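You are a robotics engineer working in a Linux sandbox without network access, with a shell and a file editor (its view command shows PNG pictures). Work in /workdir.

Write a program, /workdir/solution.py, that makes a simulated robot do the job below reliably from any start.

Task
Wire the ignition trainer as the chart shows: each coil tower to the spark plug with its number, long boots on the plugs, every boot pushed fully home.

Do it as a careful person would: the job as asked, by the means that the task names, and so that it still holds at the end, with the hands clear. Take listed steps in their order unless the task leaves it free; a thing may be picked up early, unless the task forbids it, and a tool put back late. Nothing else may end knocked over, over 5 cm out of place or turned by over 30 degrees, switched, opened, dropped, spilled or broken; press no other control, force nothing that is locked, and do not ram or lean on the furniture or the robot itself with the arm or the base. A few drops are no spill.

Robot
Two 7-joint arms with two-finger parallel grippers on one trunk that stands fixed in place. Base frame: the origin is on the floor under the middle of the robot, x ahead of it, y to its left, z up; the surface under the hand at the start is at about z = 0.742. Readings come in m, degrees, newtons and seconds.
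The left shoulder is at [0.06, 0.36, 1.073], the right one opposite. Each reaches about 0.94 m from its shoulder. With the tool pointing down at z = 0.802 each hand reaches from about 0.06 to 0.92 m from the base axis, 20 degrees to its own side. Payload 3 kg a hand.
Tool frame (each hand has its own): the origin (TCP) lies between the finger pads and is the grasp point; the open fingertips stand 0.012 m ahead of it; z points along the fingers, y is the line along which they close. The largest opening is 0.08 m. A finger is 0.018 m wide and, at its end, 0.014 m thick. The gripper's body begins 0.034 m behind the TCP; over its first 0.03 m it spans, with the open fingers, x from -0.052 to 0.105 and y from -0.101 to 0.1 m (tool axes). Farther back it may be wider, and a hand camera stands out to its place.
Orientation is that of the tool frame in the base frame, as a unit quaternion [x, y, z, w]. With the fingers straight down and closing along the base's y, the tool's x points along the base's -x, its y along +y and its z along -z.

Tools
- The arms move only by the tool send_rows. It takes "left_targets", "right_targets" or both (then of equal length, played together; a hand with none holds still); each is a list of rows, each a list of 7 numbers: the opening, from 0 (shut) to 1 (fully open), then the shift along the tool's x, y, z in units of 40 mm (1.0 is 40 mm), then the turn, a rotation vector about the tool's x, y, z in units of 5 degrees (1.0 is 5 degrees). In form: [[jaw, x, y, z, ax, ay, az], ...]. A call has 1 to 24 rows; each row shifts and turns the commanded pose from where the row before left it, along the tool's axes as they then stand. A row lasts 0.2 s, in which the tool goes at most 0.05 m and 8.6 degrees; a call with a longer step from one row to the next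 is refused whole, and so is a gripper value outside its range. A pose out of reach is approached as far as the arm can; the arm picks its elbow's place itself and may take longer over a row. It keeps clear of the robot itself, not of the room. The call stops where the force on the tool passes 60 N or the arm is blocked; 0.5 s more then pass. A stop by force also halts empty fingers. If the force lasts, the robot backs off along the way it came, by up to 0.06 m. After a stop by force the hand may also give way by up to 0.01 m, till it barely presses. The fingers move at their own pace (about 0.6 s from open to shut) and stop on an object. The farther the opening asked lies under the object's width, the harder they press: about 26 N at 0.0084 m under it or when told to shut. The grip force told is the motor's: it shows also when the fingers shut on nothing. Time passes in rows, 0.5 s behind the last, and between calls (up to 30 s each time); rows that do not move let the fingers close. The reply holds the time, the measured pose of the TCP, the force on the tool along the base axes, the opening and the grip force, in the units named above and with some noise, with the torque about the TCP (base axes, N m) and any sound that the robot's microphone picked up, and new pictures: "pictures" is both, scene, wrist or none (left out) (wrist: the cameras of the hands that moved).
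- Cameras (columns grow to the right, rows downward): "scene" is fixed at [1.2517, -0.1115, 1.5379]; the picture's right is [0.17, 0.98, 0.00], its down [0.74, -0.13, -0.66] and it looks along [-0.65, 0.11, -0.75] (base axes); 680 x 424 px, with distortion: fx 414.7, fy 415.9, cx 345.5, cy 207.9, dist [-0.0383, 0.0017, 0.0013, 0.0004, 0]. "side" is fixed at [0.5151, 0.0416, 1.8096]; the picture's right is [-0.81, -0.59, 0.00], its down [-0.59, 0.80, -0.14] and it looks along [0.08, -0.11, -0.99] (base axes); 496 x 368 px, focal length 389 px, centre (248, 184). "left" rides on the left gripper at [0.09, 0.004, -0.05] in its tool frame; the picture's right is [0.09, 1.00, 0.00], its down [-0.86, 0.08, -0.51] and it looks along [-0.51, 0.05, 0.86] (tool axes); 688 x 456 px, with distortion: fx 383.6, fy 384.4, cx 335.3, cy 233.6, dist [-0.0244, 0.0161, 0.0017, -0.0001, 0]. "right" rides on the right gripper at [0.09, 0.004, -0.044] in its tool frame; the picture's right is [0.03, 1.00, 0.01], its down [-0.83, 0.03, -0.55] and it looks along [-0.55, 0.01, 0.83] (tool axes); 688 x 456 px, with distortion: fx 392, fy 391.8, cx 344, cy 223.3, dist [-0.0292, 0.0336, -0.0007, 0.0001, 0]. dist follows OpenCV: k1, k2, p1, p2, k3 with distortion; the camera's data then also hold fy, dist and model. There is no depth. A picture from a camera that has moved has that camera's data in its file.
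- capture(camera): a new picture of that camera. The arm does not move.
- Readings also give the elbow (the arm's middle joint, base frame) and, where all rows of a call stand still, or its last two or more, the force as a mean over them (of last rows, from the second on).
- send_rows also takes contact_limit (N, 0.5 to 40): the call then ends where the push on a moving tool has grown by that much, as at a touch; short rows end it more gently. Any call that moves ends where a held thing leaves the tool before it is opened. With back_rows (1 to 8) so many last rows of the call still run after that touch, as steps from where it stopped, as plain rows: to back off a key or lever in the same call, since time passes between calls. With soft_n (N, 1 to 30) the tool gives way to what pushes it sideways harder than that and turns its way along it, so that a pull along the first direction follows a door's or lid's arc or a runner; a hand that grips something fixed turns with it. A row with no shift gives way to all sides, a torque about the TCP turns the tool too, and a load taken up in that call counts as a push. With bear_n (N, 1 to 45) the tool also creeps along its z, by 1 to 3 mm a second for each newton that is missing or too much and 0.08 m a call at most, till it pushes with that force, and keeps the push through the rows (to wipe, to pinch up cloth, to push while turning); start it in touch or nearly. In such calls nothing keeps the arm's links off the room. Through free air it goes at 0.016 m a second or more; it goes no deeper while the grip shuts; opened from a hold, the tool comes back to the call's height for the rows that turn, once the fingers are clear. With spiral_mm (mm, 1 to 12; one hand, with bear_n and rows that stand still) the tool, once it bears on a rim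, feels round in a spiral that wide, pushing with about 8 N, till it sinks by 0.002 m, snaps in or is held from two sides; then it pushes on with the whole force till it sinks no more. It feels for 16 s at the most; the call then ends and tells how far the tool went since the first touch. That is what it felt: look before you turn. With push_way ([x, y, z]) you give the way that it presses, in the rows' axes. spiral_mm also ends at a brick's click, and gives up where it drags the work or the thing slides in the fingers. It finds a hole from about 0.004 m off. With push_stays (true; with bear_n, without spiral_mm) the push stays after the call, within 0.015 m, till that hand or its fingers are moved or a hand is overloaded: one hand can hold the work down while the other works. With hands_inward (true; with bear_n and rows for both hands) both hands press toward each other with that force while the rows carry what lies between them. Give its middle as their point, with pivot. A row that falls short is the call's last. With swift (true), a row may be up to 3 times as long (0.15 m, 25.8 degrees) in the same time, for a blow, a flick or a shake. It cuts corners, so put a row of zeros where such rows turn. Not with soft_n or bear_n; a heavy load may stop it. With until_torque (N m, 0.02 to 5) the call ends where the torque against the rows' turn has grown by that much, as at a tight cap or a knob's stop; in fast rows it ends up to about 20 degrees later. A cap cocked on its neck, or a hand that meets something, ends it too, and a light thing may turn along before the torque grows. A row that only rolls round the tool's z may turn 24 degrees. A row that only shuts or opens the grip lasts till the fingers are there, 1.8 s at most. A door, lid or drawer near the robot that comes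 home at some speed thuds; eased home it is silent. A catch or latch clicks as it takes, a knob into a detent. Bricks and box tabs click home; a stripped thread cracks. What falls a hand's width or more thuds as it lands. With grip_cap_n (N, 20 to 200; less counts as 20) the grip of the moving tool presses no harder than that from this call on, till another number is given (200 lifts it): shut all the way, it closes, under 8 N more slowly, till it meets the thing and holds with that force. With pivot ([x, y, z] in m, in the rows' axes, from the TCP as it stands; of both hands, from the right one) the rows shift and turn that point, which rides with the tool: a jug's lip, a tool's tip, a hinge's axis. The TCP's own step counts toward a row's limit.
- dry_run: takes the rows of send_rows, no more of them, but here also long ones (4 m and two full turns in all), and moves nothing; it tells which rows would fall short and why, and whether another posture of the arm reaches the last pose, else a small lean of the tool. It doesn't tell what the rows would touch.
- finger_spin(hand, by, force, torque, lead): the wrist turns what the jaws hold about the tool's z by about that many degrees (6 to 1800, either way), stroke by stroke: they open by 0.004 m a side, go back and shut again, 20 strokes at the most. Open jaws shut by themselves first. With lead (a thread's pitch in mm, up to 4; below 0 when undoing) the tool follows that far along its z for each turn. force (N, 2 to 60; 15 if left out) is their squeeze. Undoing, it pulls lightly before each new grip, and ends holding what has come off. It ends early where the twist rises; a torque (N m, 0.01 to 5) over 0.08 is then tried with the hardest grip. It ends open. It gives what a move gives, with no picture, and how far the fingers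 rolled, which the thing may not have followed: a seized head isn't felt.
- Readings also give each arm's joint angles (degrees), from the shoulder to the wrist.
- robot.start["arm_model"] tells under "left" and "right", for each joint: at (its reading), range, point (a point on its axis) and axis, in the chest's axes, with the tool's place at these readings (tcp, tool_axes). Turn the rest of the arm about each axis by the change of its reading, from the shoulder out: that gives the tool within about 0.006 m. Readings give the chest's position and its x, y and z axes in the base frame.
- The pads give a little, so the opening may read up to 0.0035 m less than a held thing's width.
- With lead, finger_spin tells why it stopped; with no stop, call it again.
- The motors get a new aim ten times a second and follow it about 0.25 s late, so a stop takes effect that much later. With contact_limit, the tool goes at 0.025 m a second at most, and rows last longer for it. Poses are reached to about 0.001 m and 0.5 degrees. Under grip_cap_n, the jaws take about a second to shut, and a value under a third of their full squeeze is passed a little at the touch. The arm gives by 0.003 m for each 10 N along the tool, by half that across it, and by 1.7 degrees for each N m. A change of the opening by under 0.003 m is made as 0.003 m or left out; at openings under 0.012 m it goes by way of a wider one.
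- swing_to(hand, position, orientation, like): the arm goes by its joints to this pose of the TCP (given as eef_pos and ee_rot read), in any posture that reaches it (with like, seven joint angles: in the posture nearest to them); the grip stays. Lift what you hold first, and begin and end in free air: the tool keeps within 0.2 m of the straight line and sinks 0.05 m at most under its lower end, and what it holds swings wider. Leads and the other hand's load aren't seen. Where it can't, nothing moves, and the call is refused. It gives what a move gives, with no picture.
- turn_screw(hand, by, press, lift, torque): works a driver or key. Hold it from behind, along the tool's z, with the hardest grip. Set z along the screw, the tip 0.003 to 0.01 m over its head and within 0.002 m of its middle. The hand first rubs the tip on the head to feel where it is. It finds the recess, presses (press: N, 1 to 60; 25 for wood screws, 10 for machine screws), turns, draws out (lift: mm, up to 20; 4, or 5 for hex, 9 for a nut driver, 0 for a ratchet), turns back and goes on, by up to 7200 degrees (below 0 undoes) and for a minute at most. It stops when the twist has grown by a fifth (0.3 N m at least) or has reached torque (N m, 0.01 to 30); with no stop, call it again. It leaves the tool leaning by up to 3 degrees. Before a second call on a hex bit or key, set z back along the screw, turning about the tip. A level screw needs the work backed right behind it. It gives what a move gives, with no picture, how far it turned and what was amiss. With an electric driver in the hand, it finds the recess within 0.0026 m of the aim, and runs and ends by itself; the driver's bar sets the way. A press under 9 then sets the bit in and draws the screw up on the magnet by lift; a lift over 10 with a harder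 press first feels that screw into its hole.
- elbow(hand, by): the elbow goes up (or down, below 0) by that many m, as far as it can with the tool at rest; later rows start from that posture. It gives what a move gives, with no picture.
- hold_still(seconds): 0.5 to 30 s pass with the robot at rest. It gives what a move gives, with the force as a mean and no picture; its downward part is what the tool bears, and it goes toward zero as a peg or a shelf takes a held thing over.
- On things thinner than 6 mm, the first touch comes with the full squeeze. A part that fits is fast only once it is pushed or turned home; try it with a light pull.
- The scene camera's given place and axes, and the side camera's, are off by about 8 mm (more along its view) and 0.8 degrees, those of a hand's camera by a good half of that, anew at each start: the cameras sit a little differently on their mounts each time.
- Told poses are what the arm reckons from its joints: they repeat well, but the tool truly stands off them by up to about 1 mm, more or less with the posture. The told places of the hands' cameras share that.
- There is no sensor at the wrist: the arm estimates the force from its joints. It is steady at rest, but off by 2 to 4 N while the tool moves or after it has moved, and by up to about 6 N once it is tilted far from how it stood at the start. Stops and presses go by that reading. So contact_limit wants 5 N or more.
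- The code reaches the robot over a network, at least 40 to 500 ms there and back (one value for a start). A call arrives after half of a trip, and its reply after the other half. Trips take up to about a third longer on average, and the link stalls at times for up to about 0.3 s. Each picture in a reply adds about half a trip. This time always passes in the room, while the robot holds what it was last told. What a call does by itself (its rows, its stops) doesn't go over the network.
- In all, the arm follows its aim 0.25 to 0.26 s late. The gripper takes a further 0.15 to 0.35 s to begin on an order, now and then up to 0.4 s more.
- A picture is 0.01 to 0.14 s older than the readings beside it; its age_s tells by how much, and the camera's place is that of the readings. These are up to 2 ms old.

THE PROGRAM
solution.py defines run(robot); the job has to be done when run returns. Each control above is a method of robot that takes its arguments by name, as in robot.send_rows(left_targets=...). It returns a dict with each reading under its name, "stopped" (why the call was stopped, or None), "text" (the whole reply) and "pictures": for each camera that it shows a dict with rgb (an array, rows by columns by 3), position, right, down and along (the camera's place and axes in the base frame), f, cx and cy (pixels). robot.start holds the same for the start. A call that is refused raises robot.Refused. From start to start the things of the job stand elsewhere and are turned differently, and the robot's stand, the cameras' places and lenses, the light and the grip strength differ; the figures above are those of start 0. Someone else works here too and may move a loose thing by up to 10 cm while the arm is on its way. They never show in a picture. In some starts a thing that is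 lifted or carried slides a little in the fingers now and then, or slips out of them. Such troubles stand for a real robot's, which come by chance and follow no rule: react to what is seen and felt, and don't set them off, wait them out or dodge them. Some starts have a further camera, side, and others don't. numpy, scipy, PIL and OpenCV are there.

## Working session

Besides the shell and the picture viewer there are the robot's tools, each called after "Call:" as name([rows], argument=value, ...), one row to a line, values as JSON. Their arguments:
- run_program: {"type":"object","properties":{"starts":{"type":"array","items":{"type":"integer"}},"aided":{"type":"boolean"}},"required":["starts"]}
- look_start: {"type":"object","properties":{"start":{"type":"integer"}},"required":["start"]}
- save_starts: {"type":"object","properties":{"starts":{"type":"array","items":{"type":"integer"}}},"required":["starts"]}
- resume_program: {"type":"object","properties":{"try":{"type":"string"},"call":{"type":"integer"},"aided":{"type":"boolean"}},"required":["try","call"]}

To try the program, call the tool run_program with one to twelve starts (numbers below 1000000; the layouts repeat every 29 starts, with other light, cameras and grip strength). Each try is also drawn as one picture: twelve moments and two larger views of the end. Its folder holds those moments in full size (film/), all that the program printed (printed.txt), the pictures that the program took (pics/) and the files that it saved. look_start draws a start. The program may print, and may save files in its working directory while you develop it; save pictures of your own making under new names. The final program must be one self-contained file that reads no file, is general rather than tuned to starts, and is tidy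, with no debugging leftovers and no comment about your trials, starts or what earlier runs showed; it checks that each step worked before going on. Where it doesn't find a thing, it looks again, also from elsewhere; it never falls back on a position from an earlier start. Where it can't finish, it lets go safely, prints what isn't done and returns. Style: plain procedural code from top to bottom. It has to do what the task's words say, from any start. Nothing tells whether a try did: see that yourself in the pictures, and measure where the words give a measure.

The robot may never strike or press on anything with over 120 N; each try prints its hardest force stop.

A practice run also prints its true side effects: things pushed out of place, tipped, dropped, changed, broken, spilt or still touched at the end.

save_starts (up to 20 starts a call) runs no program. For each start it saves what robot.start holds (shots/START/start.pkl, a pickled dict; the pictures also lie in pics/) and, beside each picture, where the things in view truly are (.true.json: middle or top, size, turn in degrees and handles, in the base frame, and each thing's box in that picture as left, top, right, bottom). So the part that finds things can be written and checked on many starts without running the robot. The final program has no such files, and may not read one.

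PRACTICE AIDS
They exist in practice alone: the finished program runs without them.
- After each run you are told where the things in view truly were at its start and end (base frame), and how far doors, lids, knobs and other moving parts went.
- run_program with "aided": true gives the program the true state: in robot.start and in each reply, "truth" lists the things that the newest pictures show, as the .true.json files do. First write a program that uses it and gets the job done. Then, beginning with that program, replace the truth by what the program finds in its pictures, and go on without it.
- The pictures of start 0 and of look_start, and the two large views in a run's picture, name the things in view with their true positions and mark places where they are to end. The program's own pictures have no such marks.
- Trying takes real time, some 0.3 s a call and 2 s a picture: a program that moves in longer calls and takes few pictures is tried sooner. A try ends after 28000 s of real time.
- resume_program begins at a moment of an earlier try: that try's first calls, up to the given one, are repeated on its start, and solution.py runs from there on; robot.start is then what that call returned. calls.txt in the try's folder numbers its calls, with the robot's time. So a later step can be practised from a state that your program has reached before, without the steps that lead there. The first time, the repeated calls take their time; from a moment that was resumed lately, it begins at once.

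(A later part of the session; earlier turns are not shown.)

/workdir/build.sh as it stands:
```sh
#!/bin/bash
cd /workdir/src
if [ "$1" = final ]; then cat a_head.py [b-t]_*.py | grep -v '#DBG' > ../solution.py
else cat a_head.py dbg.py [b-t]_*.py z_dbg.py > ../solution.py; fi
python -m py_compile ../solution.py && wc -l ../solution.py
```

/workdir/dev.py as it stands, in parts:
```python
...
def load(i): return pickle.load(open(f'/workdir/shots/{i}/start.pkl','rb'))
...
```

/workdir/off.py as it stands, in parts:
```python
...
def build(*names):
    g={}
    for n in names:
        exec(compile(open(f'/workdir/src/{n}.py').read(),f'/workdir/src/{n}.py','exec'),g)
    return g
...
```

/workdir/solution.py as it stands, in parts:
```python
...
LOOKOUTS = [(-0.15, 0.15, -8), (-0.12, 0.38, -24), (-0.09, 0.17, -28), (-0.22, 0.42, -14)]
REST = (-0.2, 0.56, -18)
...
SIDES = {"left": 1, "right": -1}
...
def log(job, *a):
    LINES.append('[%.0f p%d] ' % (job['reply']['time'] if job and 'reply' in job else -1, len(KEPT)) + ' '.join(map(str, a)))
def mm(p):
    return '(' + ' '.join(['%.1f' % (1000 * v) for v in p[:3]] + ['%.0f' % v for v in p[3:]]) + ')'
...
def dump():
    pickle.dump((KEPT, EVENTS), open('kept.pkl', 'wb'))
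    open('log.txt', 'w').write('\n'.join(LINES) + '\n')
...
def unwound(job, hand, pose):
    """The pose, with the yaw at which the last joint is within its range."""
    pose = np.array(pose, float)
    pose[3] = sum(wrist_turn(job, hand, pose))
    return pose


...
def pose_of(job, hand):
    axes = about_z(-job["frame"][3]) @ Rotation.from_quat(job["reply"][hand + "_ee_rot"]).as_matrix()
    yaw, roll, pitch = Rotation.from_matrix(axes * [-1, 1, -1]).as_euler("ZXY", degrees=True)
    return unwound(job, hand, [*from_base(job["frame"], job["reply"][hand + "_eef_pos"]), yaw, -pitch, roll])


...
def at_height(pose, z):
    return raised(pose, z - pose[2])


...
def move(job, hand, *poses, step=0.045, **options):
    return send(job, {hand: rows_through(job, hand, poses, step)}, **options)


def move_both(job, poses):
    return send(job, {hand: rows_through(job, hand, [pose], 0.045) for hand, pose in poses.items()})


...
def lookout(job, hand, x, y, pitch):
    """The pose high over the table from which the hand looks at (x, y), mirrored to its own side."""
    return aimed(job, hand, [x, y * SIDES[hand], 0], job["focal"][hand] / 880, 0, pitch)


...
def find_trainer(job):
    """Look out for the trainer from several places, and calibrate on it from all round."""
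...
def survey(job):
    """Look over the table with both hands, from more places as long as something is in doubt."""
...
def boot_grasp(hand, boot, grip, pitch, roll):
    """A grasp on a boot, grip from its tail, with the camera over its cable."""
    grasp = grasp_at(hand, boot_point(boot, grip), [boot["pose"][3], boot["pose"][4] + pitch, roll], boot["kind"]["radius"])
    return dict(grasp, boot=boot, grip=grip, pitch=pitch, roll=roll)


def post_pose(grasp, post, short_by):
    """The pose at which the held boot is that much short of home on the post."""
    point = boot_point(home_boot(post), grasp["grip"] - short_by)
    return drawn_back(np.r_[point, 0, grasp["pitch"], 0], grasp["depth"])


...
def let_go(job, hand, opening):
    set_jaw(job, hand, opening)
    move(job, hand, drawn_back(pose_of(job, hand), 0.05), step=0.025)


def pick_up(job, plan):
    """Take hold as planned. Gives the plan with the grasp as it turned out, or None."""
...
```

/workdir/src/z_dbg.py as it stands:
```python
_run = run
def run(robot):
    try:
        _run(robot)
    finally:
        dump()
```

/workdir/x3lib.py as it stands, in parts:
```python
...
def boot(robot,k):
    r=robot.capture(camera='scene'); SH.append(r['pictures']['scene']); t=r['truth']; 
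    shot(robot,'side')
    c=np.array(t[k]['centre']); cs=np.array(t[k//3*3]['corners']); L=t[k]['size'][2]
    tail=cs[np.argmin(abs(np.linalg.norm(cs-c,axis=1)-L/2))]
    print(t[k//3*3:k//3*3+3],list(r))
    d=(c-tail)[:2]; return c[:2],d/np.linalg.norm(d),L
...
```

View /workdir/v/a.png

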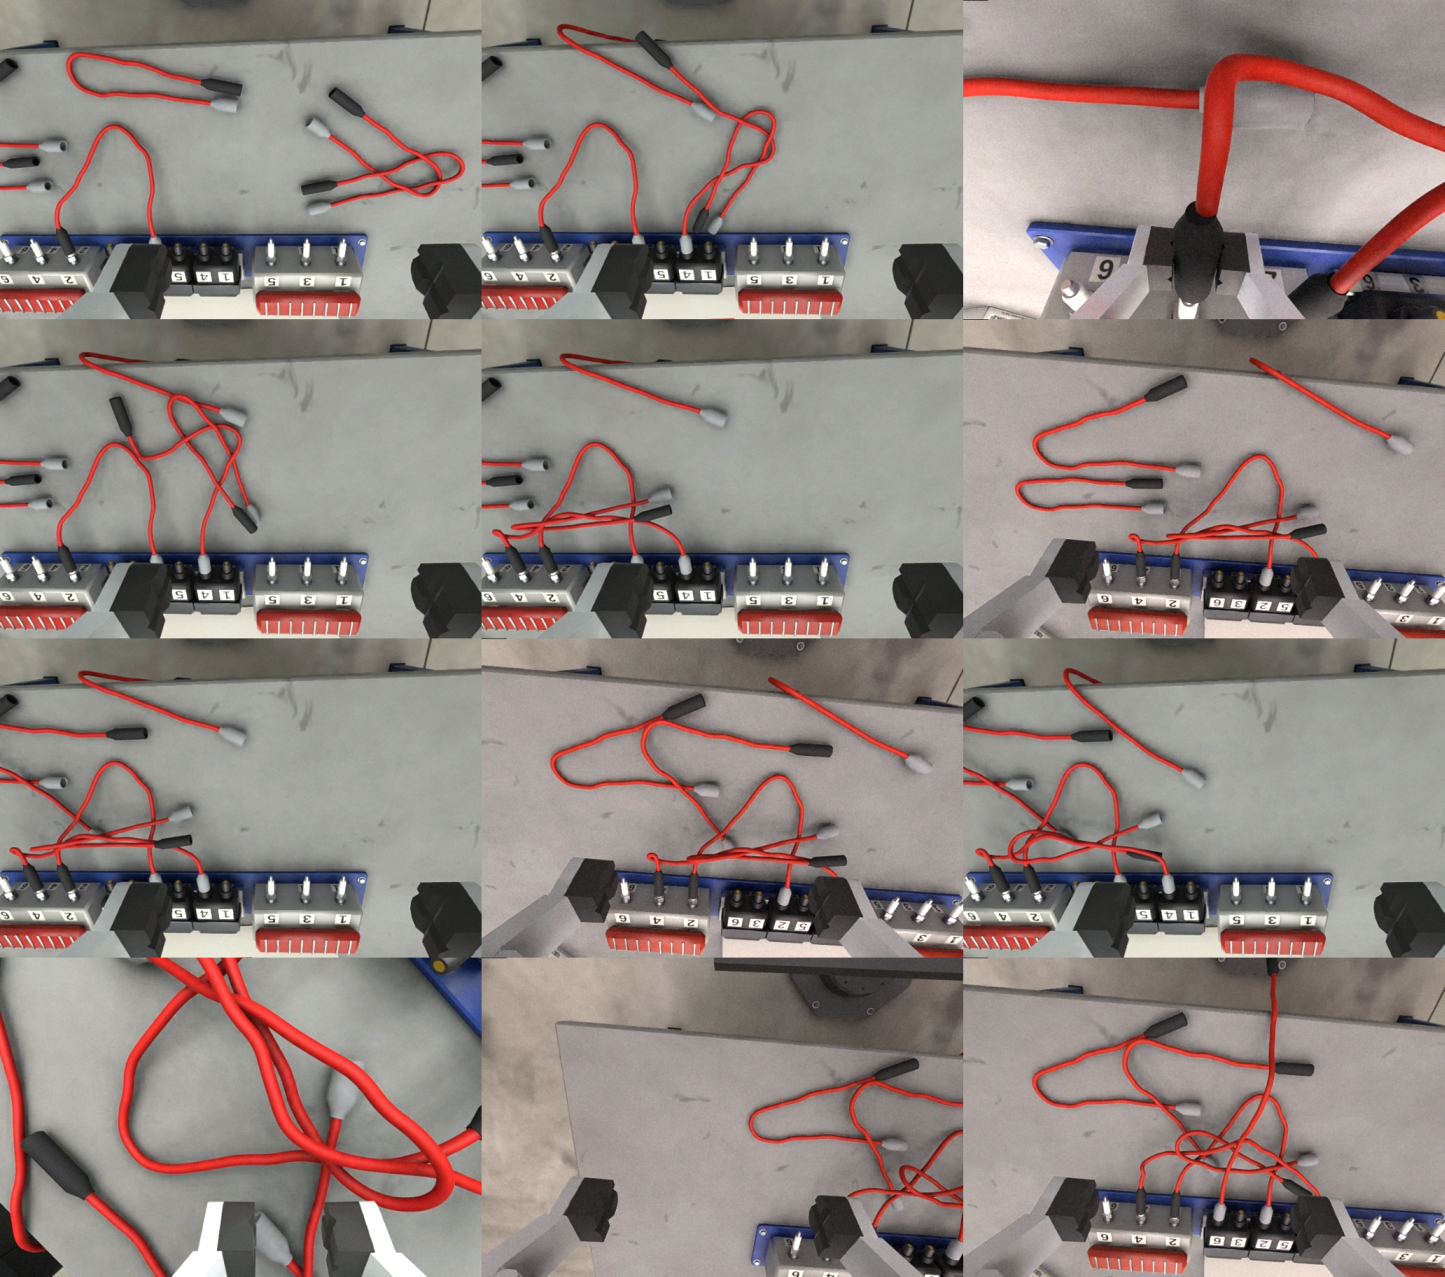

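```bash
cd /workdir; python - <<'EOF'
import pickle
print({tuple(round(float(x),3) for x in pickle.load(open(f'shots/{i}/start.pkl','rb'))['left_eef_pos'][:2]):i for i in range(20)},file=open('keys.txt','w'))
EOF
cat > exp1.py <<'EOF'
def wire(job):
    robot=job['robot']; n=min(KEYS.items(),key=lambda kv:np.linalg.norm(np.subtract(kv[0],robot.start['left_eef_pos'][:2])))[1]
    find_trainer(job); numbers=[1,3,5,2,4,6,1,4,5,2,3,6]
    job["partner"] = [next(k for k in range(12) if k != post and numbers[k] == numbers[post]) for post in range(12)]
    del LOOKOUTS[2:]
    leads=survey(job); F=[]
    hand,k,near={19:('left',1,(-.22,.27)),9:('left',1,(-.24,.27)),12:('left',0,(-.12,.27)),6:('left',1,(-.18,.27)),8:('right',0,(-.10,-.30)),4:('right',0,(-.18,-.36))}[n]
    other='right' if hand=='left' else 'left'; s=SIDES[hand]
    lead=min(leads,key=lambda l:np.linalg.norm(l['boots'][k]['pose'][:2]-near)); boot=lead['boots'][k]
    def film():
        r=[robot.capture(camera='scene')['pictures']['scene']]
        if 'side' in robot.start['pictures']: r.append(robot.capture(camera='side')['pictures']['side'])
        F.append(r); log(job,'film',len(F)-1,mm(pose_of(job,hand)),job['reply'][hand+'_force'])
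        pickle.dump(F,open('F.pkl','wb'))
    move_both(job,{other:lookout(job,other,*REST)})
    plan=pick_up(job,boot_grasp(hand,boot,boot['kind']['grips'][0],0,0)); film()
    p=pose_of(job,hand)
    if n==19:
        b=post_pose(plan,7,.027); a=at_height(p,.1); c=unwound(job,hand,at_height(b,.1))
        W=[a+(c-a)*t for t in np.linspace(0,1,8)]+[b]
    else:
        W=[at_height(p,z) for z in (.12,.24,.36,.5)]
        if k==1: W+=[[-.12,.36*s,.5,0,0,0],[-.12,.33*s,.36,0,0,0],[-.1,.24*s,.27,0,0,0],[-.07,.14*s,.17,0,0,0],[-.03,.064*s,.07,0,0,0]]
        else: W+=[[-.12,.02*s,.5,0,0,0],[-.12,.04*s,.36,0,0,0],[-.1,.12*s,.27,0,0,0],[-.08,.22*s,.17,0,0,0],[-.06,.3*s,.07,0,0,0]]
    for w in W:
        move(job,hand,w,step=.015); film()
    move(job,hand,at_height(pose_of(job,hand),.02)-[.06,0,0,0,0,0],contact_limit=8); let_go(job,hand,.03); move(job,hand,at_height(pose_of(job,hand),.3)); film()
    return 'experiment only'
EOF
cat > exp.sh <<'EOF'
#!/bin/bash
cd /workdir; ./build.sh; (echo -n "KEYS="; cat keys.txt; cat $1) >> solution.py; python -m py_compile solution.py; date
EOF
chmod +x exp.sh; ./exp.sh exp1.py
```

```text
1010 ../solution.py
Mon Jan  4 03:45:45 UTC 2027
```

Call:
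run_program(starts=[19,9,12,6,8,4])

```text
start 19: the program ran to its end; ended at 87 s after 68 calls; force stops 0; side effects: none; picture: runs/010_start19/film.png
truly, at the start (base frame, m): ignition lead middle [0.422, 0.325, 0.735]; long boot middle [0.37, 0.212, 0.739], turned -146.0 degrees; short boot middle [0.414, 0.192, 0.741], turned 136.0 degrees; ignition lead middle [0.449, -0.13, 0.739]; long boot middle [0.441, -0.016, 0.743], turned -99.0 degrees; short boot middle [0.423, -0.053, 0.741], turned 47.0 degrees; ignition lead middle [0.443, -0.367, 0.735]; long boot middle [0.421, -0.244, 0.739], turned -153.0 degrees; short boot middle [0.47, -0.236, 0.741], turned 145.0 degrees; ignition lead middle [0.625, 0.247, 0.735]; long boot middle [0.586, 0.132, 0.739], turned -140.0 degrees; short boot middle [0.631, 0.112, 0.741], turned 93.0 degrees; ignition lead middle [0.559, -0.028, 0.735]; long boot middle [0.532, -0.149, 0.739], turned -148.0 degrees; short boot middle [0.577, -0.161, 0.741], turned 107.0 degrees; ignition lead middle [0.551, -0.349, 0.735]
truly, at the end (base frame, m): ignition lead middle [0.395, 0.036, 0.687]; long boot middle [0.399, 0.048, 0.513], turned -93.0 degrees; short boot middle [0.557, 0.012, 0.744], turned -95.0 degrees; ignition lead middle [0.449, -0.13, 0.739]; long boot middle [0.441, -0.016, 0.743], turned -96.0 degrees; short boot middle [0.423, -0.053, 0.741], turned 48.0 degrees; ignition lead middle [0.443, -0.367, 0.735]; long boot middle [0.421, -0.244, 0.739], turned -153.0 degrees; short boot middle [0.47, -0.236, 0.741], turned 145.0 degrees; ignition lead middle [0.625, 0.247, 0.735]; long boot middle [0.586, 0.132, 0.739], turned -140.0 degrees; short boot middle [0.631, 0.112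, 0.741], turned 93.0 degrees; ignition lead middle [0.559, -0.028, 0.735]; long boot middle [0.532, -0.149, 0.739], turned -139.0 degrees; short boot middle [0.577, -0.16, 0.741], turned 120.0 degrees; ignition lead middle [0.551, -0.349, 0.735]
Not done: experiment only
time 87 plans 0 failed 0 pics 15

start 9: the program ran to its end; ended at 109 s after 68 calls; force stops 0; side effects: none; picture: runs/010_start9/film.png
truly, at the start (base frame, m): ignition lead middle [0.489, 0.294, 0.738]; long boot middle [0.442, 0.171, 0.742], turned -100.0 degrees; short boot middle [0.529, 0.164, 0.743], turned 155.0 degrees; ignition lead middle [0.574, -0.028, 0.738]; long boot middle [0.49, 0.064, 0.742], turned -120.0 degrees; short boot middle [0.526, 0.097, 0.743], turned 178.0 degrees; ignition lead middle [0.547, -0.335, 0.738]; long boot middle [0.477, -0.233, 0.742], turned -128.0 degrees; short boot middle [0.518, -0.205, 0.743], turned 170.0 degrees; ignition lead middle [0.67, 0.396, 0.738]; long boot middle [0.579, 0.307, 0.742], turned -175.0 degrees; short boot middle [0.65, 0.262, 0.743], turned 130.0 degrees; ignition lead middle [0.613, 0.149, 0.738]; long boot middle [0.64, 0.024, 0.742], turned -75.0 degrees; short boot middle [0.69, 0.042, 0.743], turned 172.0 degrees; ignition lead middle [0.672, -0.361, 0.738]
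truly, at the end (base frame, m): ignition lead middle [0.517, 0.044, 0.751]; long boot middle [0.549, 0.165, 0.747], turned 21.0 degrees; short boot middle [0.645, 0.062, 0.746], turned -54.0 degrees; ignition lead middle [0.572, -0.029, 0.738]; long boot middle [0.489, 0.064, 0.742], turned 54.0 degrees; short boot middle [0.518, 0.092, 0.744], turned 39.0 degrees; ignition lead middle [0.547, -0.335, 0.738]; long boot middle [0.477, -0.233, 0.742], turned -128.0 degrees; short boot middle [0.518, -0.205, 0.743], turned 170.0 degrees; ignition lead middle [0.67, 0.396, 0.738]; long boot middle [0.579, 0.307, 0.742], turned -175.0 degrees; short boot middle [0.65, 0.262, 0.743], turned 130.0 degrees; ignition lead middle [0.615, 0.15, 0.738]; long boot middle [0.639, 0.024, 0.742], turned -57.0 degrees; short boot middle [0.69, 0.042, 0.743], turned -159.0 degrees; ignition lead middle [0.672, -0.361, 0.738]
Not done: experiment only
time 108 plans 0 failed 0 pics 15

start 12: the program ran to its end; ended at 117 s after 69 calls; force stops 0; side effects: none; picture: runs/010_start12/film.png
truly, at the start (base frame, m): ignition lead middle [0.433, 0.273, 0.748]; long boot middle [0.389, 0.157, 0.75], turned 170.0 degrees; short boot middle [0.426, 0.14, 0.752], turned -147.0 degrees; ignition lead middle [0.363, -0.126, 0.746]; long boot middle [0.384, -0.004, 0.75], turned -166.0 degrees; short boot middle [0.432, -0.012, 0.751], turned 123.0 degrees; ignition lead middle [0.397, -0.457, 0.746]; long boot middle [0.392, -0.333, 0.75], turned -165.0 degrees; short boot middle [0.441, -0.331, 0.751], turned 133.0 degrees; ignition lead middle [0.489, 0.24, 0.751]; long boot middle [0.597, 0.177, 0.75], turned 42.0 degrees; short boot middle [0.58,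 0.147, 0.752], turned 23.0 degrees; ignition lead middle [0.545, -0.038, 0.746]; long boot middle [0.485, -0.146, 0.75], turned -150.0 degrees; short boot middle [0.528, -0.17, 0.751], turned 132.0 degrees; ignition lead middle [0.501, -0.474, 0.746]
truly, at the end (base frame, m): ignition lead middle [0.433, 0.273, 0.748]; long boot middle [0.389, 0.157, 0.75], turned 170.0 degrees; short boot middle [0.427, 0.141, 0.752], turned -141.0 degrees; ignition lead middle [0.363, -0.126, 0.746]; long boot middle [0.384, -0.004, 0.75], turned -166.0 degrees; short boot middle [0.432, -0.012, 0.751], turned 123.0 degrees; ignition lead middle [0.397, -0.457, 0.746]; long boot middle [0.392, -0.333, 0.75], turned -165.0 degrees; short boot middle [0.441, -0.331, 0.751], turned 133.0 degrees; ignition lead middle [0.489, 0.241, 0.751]; long boot middle [0.594, 0.176, 0.75], turned 44.0 degrees; short boot middle [0.581, 0.146, 0.752], turned 18.0 degrees; ignition lead middle [0.545, -0.038, 0.746]; long boot middle [0.485, -0.146, 0.75], turned -150.0 degrees; short boot middle [0.528, -0.17, 0.751], turned 132.0 degrees; ignition lead middle [0.501, -0.474, 0.746]
Not done: experiment only
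time 116 plans 0 failed 0 pics 15

start 6: the program ran to its end; ended at 123 s after 68 calls; force stops 0; side effects: none; picture: runs/010_start6/film.png
truly, at the start (base frame, m): ignition lead middle [0.474, 0.346, 0.75]; long boot middle [0.374, 0.27, 0.751], turned 166.0 degrees; short boot middle [0.409, 0.23, 0.751], turned 134.0 degrees; ignition lead middle [0.319, -0.03, 0.745]; long boot middle [0.335, 0.093, 0.749], turned -169.0 degrees; short boot middle [0.362, 0.093, 0.751], turned 145.0 degrees; ignition lead middle [0.374, -0.332, 0.745]; long boot middle [0.291, -0.226, 0.749], turned -141.0 degrees; short boot middle [0.409, -0.195, 0.751], turned 106.0 degrees; ignition lead middle [0.51, 0.357, 0.75]; long boot middle [0.515, 0.233, 0.752], turned -153.0 degrees; short boot middle [0.559, 0.234, 0.751], turned -168.0 degrees; ignition lead middle [0.419, 0.055, 0.745]; long boot middle [0.421, -0.073, 0.749], turned 27.0 degrees; short boot middle [0.466, -0.053, 0.751], turned -165.0 degrees; ignition lead middle [0.467, -0.386, 0.745]
truly, at the end (base frame, m): ignition lead middle [0.437, 0.103, 0.751]; long boot middle [0.43, -0.031, 0.751], turned -149.0 degrees; short boot middle [0.535, 0.004, 0.751], turned -146.0 degrees; ignition lead middle [0.319, -0.03, 0.745]; long boot middle [0.335, 0.092, 0.749], turned -135.0 degrees; short boot middle [0.358, 0.094, 0.751], turned -7.0 degrees; ignition lead middle [0.374, -0.332, 0.745]; long boot middle [0.291, -0.226, 0.749], turned -141.0 degrees; short boot middle [0.409, -0.195, 0.751], turned 106.0 degrees; ignition lead middle [0.405, 0.165, 0.752]; long boot middle [0.379, 0.283, 0.754], turned 40.0 degrees; short boot middle [0.457, 0.284, 0.751], turned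 -29.0 degrees; ignition lead middle [0.418, 0.055, 0.745]; long boot middle [0.421, -0.073, 0.749], turned -25.0 degrees; short boot middle [0.466, -0.053, 0.751], turned 162.0 degrees; ignition lead middle [0.467, -0.386, 0.745]
Not done: experiment only
time 122 plans 0 failed 0 pics 15

start 8: the program ran to its end; ended at 101 s after 68 calls; force stops 0; side effects: none; picture: runs/010_start8/film.png
truly, at the start (base frame, m): ignition lead middle [0.382, 0.156, 0.751]; long boot middle [0.362, 0.034, 0.755], turned -134.0 degrees; short boot middle [0.426, 0.027, 0.757], turned 175.0 degrees; ignition lead middle [0.352, -0.273, 0.753]; long boot middle [0.382, -0.209, 0.756], turned -83.0 degrees; short boot middle [0.378, -0.163, 0.762], turned 18.0 degrees; ignition lead middle [0.427, -0.547, 0.755]; long boot middle [0.367, -0.44, 0.756], turned 21.0 degrees; short boot middle [0.384, -0.424, 0.758], turned 15.0 degrees; ignition lead middle [0.63, 0.162, 0.755]; long boot middle [0.591, 0.054, 0.755], turned 157.0 degrees; short boot middle [0.617, 0.028, 0.758], turned -175.0 degrees; ignition lead middle [0.577, -0.14, 0.751]; long boot middle [0.469, -0.199, 0.755], turned 164.0 degrees; short boot middle [0.522, -0.268, 0.757], turned 73.0 degrees; ignition lead middle [0.51, -0.556, 0.756]
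truly, at the end (base frame, m): ignition lead middle [0.382, 0.156, 0.751]; long boot middle [0.362, 0.034, 0.755], turned -134.0 degrees; short boot middle [0.426, 0.027, 0.757], turned 175.0 degrees; ignition lead middle [0.352, -0.273, 0.753]; long boot middle [0.382, -0.209, 0.756], turned -83.0 degrees; short boot middle [0.378, -0.164, 0.764], turned 24.0 degrees; ignition lead middle [0.496, -0.538, 0.754]; long boot middle [0.398, -0.464, 0.756], turned 45.0 degrees; short boot middle [0.415, -0.436, 0.757], turned 46.0 degrees; ignition lead middle [0.63, 0.162, 0.755]; long boot middle [0.591, 0.054, 0.755], turned 157.0 degrees; short boot middle [0.617, 0.028, 0.758], turned -175.0 degrees; ignition lead middle [0.577, -0.14, 0.751]; long boot middle [0.469, -0.199, 0.755], turned 134.0 degrees; short boot middle [0.522, -0.268, 0.757], turned 73.0 degrees; ignition lead middle [0.398, -0.433, 0.758]
Not done: experiment only
time 100 plans 0 failed 0 pics 15

start 4: the program ran to its end; ended at 104 s after 68 calls; force stops 0; side effects: none; picture: runs/010_start4/film.png
truly, at the start (base frame, m): ignition lead middle [0.439, 0.295, 0.748]; long boot middle [0.345, 0.208, 0.752], turned -144.0 degrees; short boot middle [0.404, 0.166, 0.753], turned 114.0 degrees; ignition lead middle [0.406, -0.077, 0.748]; long boot middle [0.326, 0.019, 0.752], turned -120.0 degrees; short boot middle [0.39, 0.061, 0.753], turned 127.0 degrees; ignition lead middle [0.407, -0.436, 0.763]; long boot middle [0.366, -0.322, 0.752], turned 18.0 degrees; short boot middle [0.397, -0.306, 0.754], turned 0.0 degrees; ignition lead middle [0.565, 0.283, 0.748]; long boot middle [0.519, 0.169, 0.752], turned -17.0 degrees; short boot middle [0.563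, 0.148, 0.753], turned 92.0 degrees; ignition lead middle [0.485, 0.105, 0.748]; long boot middle [0.448, -0.006, 0.752], turned -64.0 degrees; short boot middle [0.49, -0.032, 0.753], turned 81.0 degrees; ignition lead middle [0.473, -0.457, 0.758]
truly, at the end (base frame, m): ignition lead middle [0.439, 0.295, 0.748]; long boot middle [0.345, 0.208, 0.752], turned -144.0 degrees; short boot middle [0.404, 0.166, 0.753], turned 114.0 degrees; ignition lead middle [0.406, -0.077, 0.748]; long boot middle [0.326, 0.019, 0.752], turned 161.0 degrees; short boot middle [0.391, 0.06, 0.754], turned 152.0 degrees; ignition lead middle [0.42, -0.432, 0.75]; long boot middle [0.364, -0.325, 0.754], turned -59.0 degrees; short boot middle [0.384, -0.309, 0.754], turned -51.0 degrees; ignition lead middle [0.565, 0.283, 0.748]; long boot middle [0.519, 0.169, 0.752], turned -17.0 degrees; short boot middle [0.563, 0.148, 0.753], turned 92.0 degrees; ignition lead middle [0.485, 0.105, 0.748]; long boot middle [0.448, -0.006, 0.752], turned -64.0 degrees; short boot middle [0.49, -0.032, 0.753], turned 81.0 degrees; ignition lead middle [0.465, -0.35, 0.756]
Not done: experiment only
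time 103 plans 0 failed 0 pics 15
```

```bash
cd /workdir && ls && ls runs | tail -20 && wc -l src/*.py && cat exp1.py && cat build.sh exp.sh
```

```text
__pycache__
build.sh
cal4.pkl
dev.py
exp.sh
exp1.py
keys.txt
lg.sh
m1.py
m2.py
m3.py
m4.py
mont.py
off.py
old_collect.py
pics
pics.py
runs
shots
solution.py
src
start0
story.py
v
x1.py
x2.py
x3.py
x3lib.py
x4.py
x5.py
xlib.py
y1.py
y2.py
y3.py
y4.py
y5.py
y6.py
y7.py
005_start4
006_start4
007_start0
007_start17
008_start1
008_start19
008_start2
008_start4
008_start5
008_start6
008_start7
008_start8
009_start19
009_start6
010_start12
010_start19
010_start4
010_start6
010_start8
010_start9
   64 src/a_head.py
  120 src/b_motion.py
   71 src/c_camera.py
  108 src/d_trainer.py
   24 src/dbg.py
   26 src/e_digits.py
  112 src/f_boots.py
  129 src/g_cables.py
  172 src/h_plan.py
  145 src/i_act.py
   33 src/t_main.py
    6 src/z_dbg.py
 1010 total
def wire(job):
    robot=job['robot']; n=min(KEYS.items(),key=lambda kv:np.linalg.norm(np.subtract(kv[0],robot.start['left_eef_pos'][:2])))[1]
    find_trainer(job); numbers=[1,3,5,2,4,6,1,4,5,2,3,6]
    job["partner"] = [next(k for k in range(12) if k != post and numbers[k] == numbers[post]) for post in range(12)]
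    del LOOKOUTS[2:]
    leads=survey(job); F=[]
    hand,k,near={19:('left',1,(-.22,.27)),9:('left',1,(-.24,.27)),12:('left',0,(-.12,.27)),6:('left',1,(-.18,.27)),8:('right',0,(-.10,-.30)),4:('right',0,(-.18,-.36))}[n]
    other='right' if hand=='left' else 'left'; s=SIDES[hand]
    lead=min(leads,key=lambda l:np.linalg.norm(l['boots'][k]['pose'][:2]-near)); boot=lead['boots'][k]
    def film():
        r=[robot.capture(camera='scene')['pictures']['scene']]
        if 'side' in robot.start['pictures']: r.append(robot.capture(camera='side')['pictures']['side'])
        F.append(r); log(job,'film',len(F)-1,mm(pose_of(job,hand)),job['reply'][hand+'_force'])
        pickle.dump(F,open('F.pkl','wb'))
    move_both(job,{other:lookout(job,other,*REST)})
    plan=pick_up(job,boot_grasp(hand,boot,boot['kind']['grips'][0],0,0)); film()
    p=pose_of(job,hand)
    if n==19:
        b=post_pose(plan,7,.027); a=at_height(p,.1); c=unwound(job,hand,at_height(b,.1))
        W=[a+(c-a)*t for t in np.linspace(0,1,8)]+[b]
    else:
        W=[at_height(p,z) for z in (.12,.24,.36,.5)]
        if k==1: W+=[[-.12,.36*s,.5,0,0,0],[-.12,.33*s,.36,0,0,0],[-.1,.24*s,.27,0,0,0],[-.07,.14*s,.17,0,0,0],[-.03,.064*s,.07,0,0,0]]
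        else: W+=[[-.12,.02*s,.5,0,0,0],[-.12,.04*s,.36,0,0,0],[-.1,.12*s,.27,0,0,0],[-.08,.22*s,.17,0,0,0],[-.06,.3*s,.07,0,0,0]]
    for w in W:
        move(job,hand,w,step=.015); film()
    move(job,hand,at_height(pose_of(job,hand),.02)-[.06,0,0,0,0,0],contact_limit=8); let_go(job,hand,.03); move(job,hand,at_height(pose_of(job,hand),.3)); film()
    return 'experiment only'
#!/bin/bash
cd /workdir/src
if [ "$1" = final ]; then cat a_head.py [b-t]_*.py | grep -v '#DBG' > ../solution.py
else cat a_head.py dbg.py [b-t]_*.py z_dbg.py > ../solution.py; fi
python -m py_compile ../solution.py && wc -l ../solution.py
#!/bin/bash
cd /workdir; ./build.sh; (echo -n "KEYS="; cat keys.txt; cat $1) >> solution.py; python -m py_compile solution.py; date
```

```bash
cd /workdir && cat src/a_head.py src/b_motion.py src/c_camera.py
```

```text
"""Wire the ignition trainer: each coil tower to the spark plug with the same number.

The number labels give the trainer's place and calibrate the hand cameras. Then, lead by
lead, the cables are traced in pictures from above, a long boot is pushed on a plug, and the
short boot at the other end of that cable is pushed on the tower with the plug's number.

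Lengths are in metres, angles in degrees. Places are in the trainer's frame: the origin is on
the table under the middle of the tower tips, x is the way that boots go on, z is up.
A pose is [x, y, z, yaw, pitch, roll]; with all three angles 0 the fingers point down and
the hand's camera looks toward +x.
"""
import itertools

import cv2
import numpy as np
from scipy import ndimage
from scipy.optimize import least_squares, linear_sum_assignment
from scipy.spatial import cKDTree
from scipy.spatial.transform import Rotation

# The trainer. Its twelve posts are six plugs and then six towers, each from left to right.
POST_Y = np.array([0.3, 0.24, 0.18, -0.18, -0.24, -0.3, 0.102, 0.064, 0.019, -0.019, -0.064, -0.102])
POST_Z = 0.0525
PLUGS, TOWERS = range(6), range(6, 12)
LABELS = np.c_[[0.0578] * 6 + [0.05] * 6, POST_Y, [0.079] * 6 + [0.077] * 6]
LABEL_SIDE = 0.024
DIGITS = """
.##.. .###. .###. ..##. ####. .###.
###.. ##.## ##.## ..##. ##... ##...
..#.. ...## ...## .#.#. ####. ##...
..#.. ..##. ..##. .#.#. ##### #####
..#.. .##.. ...## ##.## ....# ##..#
..#.. ##... ##.## ##### #..## ##.##
##### ##### .###. ...#. .###. .###.
"""

# The leads. For a boot: its length, its radius, how far from its tail it may be gripped, the
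# posts that take it, how far it goes over one, and the x of its tail when it is home.
LONG = {"length": 0.058, "radius": 0.0085, "grips": [0.028, 0.042], "posts": PLUGS, "depth": 0.031, "home": -0.0395}
SHORT = {"length": 0.038, "radius": 0.0095, "grips": [0.025], "posts": TOWERS, "depth": 0.017, "home": -0.021}
TAPER = 0.014
CABLE_LENGTH = 0.433
CABLE_RADIUS = 0.0035
TRACE_STEP = 0.007
BEND_COST = 2.5
SURE_BOOT = 0.6
SURE_PAIR = 5
LOOKOUTS = [(-0.15, 0.15, -8), (-0.12, 0.38, -24), (-0.09, 0.17, -28), (-0.22, 0.42, -14)]
REST = (-0.2, 0.56, -18)
BOOT_BALLS = 6
HIGH = 0.17
CARRY = 0.1
HOME_WITHIN = 0.002
MOST_STEPS = 22

# The robot.
SIDES = {"left": 1, "right": -1}
ROUGH_TABLE_Z = 0.742
FULL_OPENING = 0.08
FINGERTIP = 0.012
# A finger's half width and thickness at two places along the tool's z.
FINGER_SECTIONS = [(FINGERTIP, 0.009, 0.014), (-0.034, 0.011, 0.027)]


# ---------------------------------------------------------------- moving the arms

def unit(vectors):
    return vectors / np.maximum(np.linalg.norm(vectors, axis=-1, keepdims=True), 1e-12)


def heading(yaw, rise=0.0):
    """Unit vectors with that yaw, rising by that angle."""
    yaw, rise = np.broadcast_arrays(np.radians(yaw), np.radians(rise))
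    return np.stack([np.cos(yaw) * np.cos(rise), np.sin(yaw) * np.cos(rise), np.sin(rise)], -1)


def yaw_of(vector):
    return float(np.degrees(np.arctan2(vector[1], vector[0])))


def about_z(yaw):
    return Rotation.from_euler("z", yaw, degrees=True).as_matrix()


def tool_axes(pose):
    lean = Rotation.from_euler("ZXY", [pose[3], pose[5], -pose[4]], degrees=True)
    return lean.as_matrix() * [-1, 1, -1]


def from_base(frame, point):
    """A point of the base frame in a frame that is given as [x, y, z, yaw]."""
    return (np.asarray(point) - frame[:3]) @ about_z(frame[3])


def wrist_turn(job, hand, pose):
    """About how far the last joint stands from the middle of its range at that pose."""
    middle = yaw_of(pose[:3] - from_base(job["frame"], job["shoulder"][hand])) - 45 * SIDES[hand]
    return (pose[3] - middle + 180) % 360 - 180, middle


def unwound(job, hand, pose):
    """The pose, with the yaw at which the last joint is within its range."""
    pose = np.array(pose, float)
    pose[3] = sum(wrist_turn(job, hand, pose))
    return pose


def stretch(job, hand, pose):
    """The distance from the shoulder to the wrist at that pose."""
    along = tool_axes(pose)[:, 2]
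    arm = pose[:3] - 0.207 * along - from_base(job["frame"], job["shoulder"][hand])
    return np.linalg.norm(arm - 0.088 * unit(arm - along * (arm @ along)))


def pose_of(job, hand):
    axes = about_z(-job["frame"][3]) @ Rotation.from_quat(job["reply"][hand + "_ee_rot"]).as_matrix()
    yaw, roll, pitch = Rotation.from_matrix(axes * [-1, 1, -1]).as_euler("ZXY", degrees=True)
    return unwound(job, hand, [*from_base(job["frame"], job["reply"][hand + "_eef_pos"]), yaw, -pitch, roll])


def raised(pose, by):
    return np.asarray(pose) + [0, 0, by, 0, 0, 0]


def at_height(pose, z):
    return raised(pose, z - pose[2])


def drawn_back(pose, by):
    """The pose, moved back along the fingers."""
    return pose - by * np.r_[tool_axes(pose)[:, 2], 0, 0, 0]


def rows_through(job, hand, poses, step):
    """Rows that lead from where the hand is through the poses, at most step apart."""
    rows, here = [], pose_of(job, hand)
    for pose in poses:
        way = unwound(job, hand, pose) - here
        count = int(np.ceil(max(np.linalg.norm(way[:3]) / step, np.abs(way[3:]).sum() / max(step * 180, 8), 0.5)))
        for _ in range(count):
            axes, here = tool_axes(here), here + way / count
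            turn = Rotation.from_matrix(axes.T @ tool_axes(here)).as_rotvec(degrees=True)
            rows.append([job["jaw"][hand], *(way[:3] @ axes / count / 0.04).tolist(), *(turn / 5).tolist()])
    return rows


def still_rows(job, hand, count):
    return [[job["jaw"][hand], 0, 0, 0, 0, 0, 0]] * count


def send(job, rows, **options):
    """Play the rows of one hand or both. True if nothing stopped them."""
    count = max(len(part) for part in rows.values())
    rows = {hand: part + still_rows(job, hand, count - len(part)) for hand, part in rows.items()}
    for first in range(0, count, 24):
        targets = {hand + "_targets": part[first:first + 24] for hand, part in rows.items()}
        job["reply"] = job["robot"].send_rows(**targets, **options)
        note(job, rows, options)  #DBG
        if job["reply"]["stopped"]:
            return False
    return True


def move(job, hand, *poses, step=0.045, **options):
    return send(job, {hand: rows_through(job, hand, poses, step)}, **options)


def move_both(job, poses):
    return send(job, {hand: rows_through(job, hand, [pose], 0.045) for hand, pose in poses.items()})


def set_jaw(job, hand, opening):
    """Open or shut the fingers, and give the gap at which they end."""
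    job["jaw"][hand] = float(opening / FULL_OPENING)
    send(job, {hand: still_rows(job, hand, 2)})
    return job["reply"][hand + "_finger_gap"]


def can_follow(job, hand, *poses):
    reply = job["robot"].dry_run(**{hand + "_targets": rows_through(job, hand, poses, 0.25)[:24]})
    if hand + " hand would fall short" in reply: log(job, 'dry', hand, reply["text"])  #DBG
    return hand + " hand would fall short" not in reply


# ---------------------------------------------------------------- the hand cameras

def take_picture(job, hand):
    """A picture with its lens, its told place, and that place as seen from the tool."""
    shot = job["robot"].capture(camera=hand)["pictures"][hand]
    place = np.array(shot["position"], float)
    axes = np.array([shot["right"], shot["down"], shot["along"]], float).T
    tool = Rotation.from_quat(job["reply"][hand + "_ee_rot"]).as_matrix()
    picture = {"hand": hand, "rgb": np.asarray(shot["rgb"], np.float32), "told": (place, axes),
               "mount": ((place - job["reply"][hand + "_eef_pos"]) @ tool, tool.T @ axes),
               "focal": np.array([shot["f"], shot.get("fy", shot["f"])]),
               "centre": np.array([shot["cx"], shot["cy"]]), "dist": np.array(shot.get("dist", [0.0] * 5)),
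               "gap": job["reply"][hand + "_finger_gap"]}
    keep(job, picture)  #DBG
    return picture


def corrected(camera, error):
    """A camera's place and axes, shifted and turned by the error of its mount."""
    place, axes = camera
    return place + axes @ error[:3], axes @ Rotation.from_rotvec(error[3:], degrees=True).as_matrix()


def placed(picture, frame, errors):
    """The picture as a view: with its camera's true place and axes in the frame."""
    place, axes = corrected(picture["told"], errors[picture["hand"]])
    return dict(picture, place=from_base(frame, place), axes=about_z(-frame[3]) @ axes)


def project(view, points):
    """The pixels of the points; far outside the picture for points out of the lens's field."""
    local = (points - view["place"]) @ view["axes"]
    depth = np.maximum(local[..., 2], 1e-6)
    x, y = np.clip(local[..., 0] / depth, -1.3, 1.3), np.clip(local[..., 1] / depth, -1.0, 1.0)
    k1, k2, p1, p2 = view["dist"][:4]
    r2 = x * x + y * y
    gain = 1 + r2 * (k1 + k2 * r2) + 2 * (p1 * y + p2 * x)
    return np.stack([x * gain + p2 * r2, y * gain + p1 * r2], -1) * view["focal"] + view["centre"]


def sample(image, pixels):
    """The image's values at the pixels, 0 outside it."""
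    flat = pixels.reshape(-1, 2).astype(np.float32)
    padded = np.pad(flat, ((0, -len(flat) % 1024), (0, 0))).reshape(-1, 1024, 2)
    values = cv2.remap(image, padded, None, cv2.INTER_LINEAR)
    return values.reshape(-1, *image.shape[2:])[:len(flat)].reshape(pixels.shape[:-1] + image.shape[2:])


def level_grid(middle, half_x, half_y, cell):
    """Points on the level plane round middle; x runs down the rows, y along them."""
    xs, ys = (np.arange(-round(half / cell), round(half / cell) + 1) * cell for half in (half_x, half_y))
    return np.stack(np.meshgrid(xs, ys, [0.0], indexing="ij"), -1)[:, :, 0] + middle


def aimed(job, hand, point, distance, yaw, pitch):
    """The pose at which the hand's camera looks at the point, drawn in if it is out of reach."""
    place, axes = job["mount"][hand]
    pose = np.array([0, 0, 0, yaw, pitch, 0], float)
    pose[:3] = point - tool_axes(pose) @ (place + distance * axes[:, 2])
    inward = unit((from_base(job["frame"], job["shoulder"][hand]) - pose[:3])[:2])
    for _ in range(40):
        reach = stretch(job, hand, pose)
        pose[:2] += 0.01 * inward * (int(reach > 0.68) - int(reach < 0.27))
    return pose


def lookout(job, hand, x, y, pitch):
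    """The pose high over the table from which the hand looks at (x, y), mirrored to its own side."""
    return aimed(job, hand, [x, y * SIDES[hand], 0], job["focal"][hand] / 880, 0, pitch)
```

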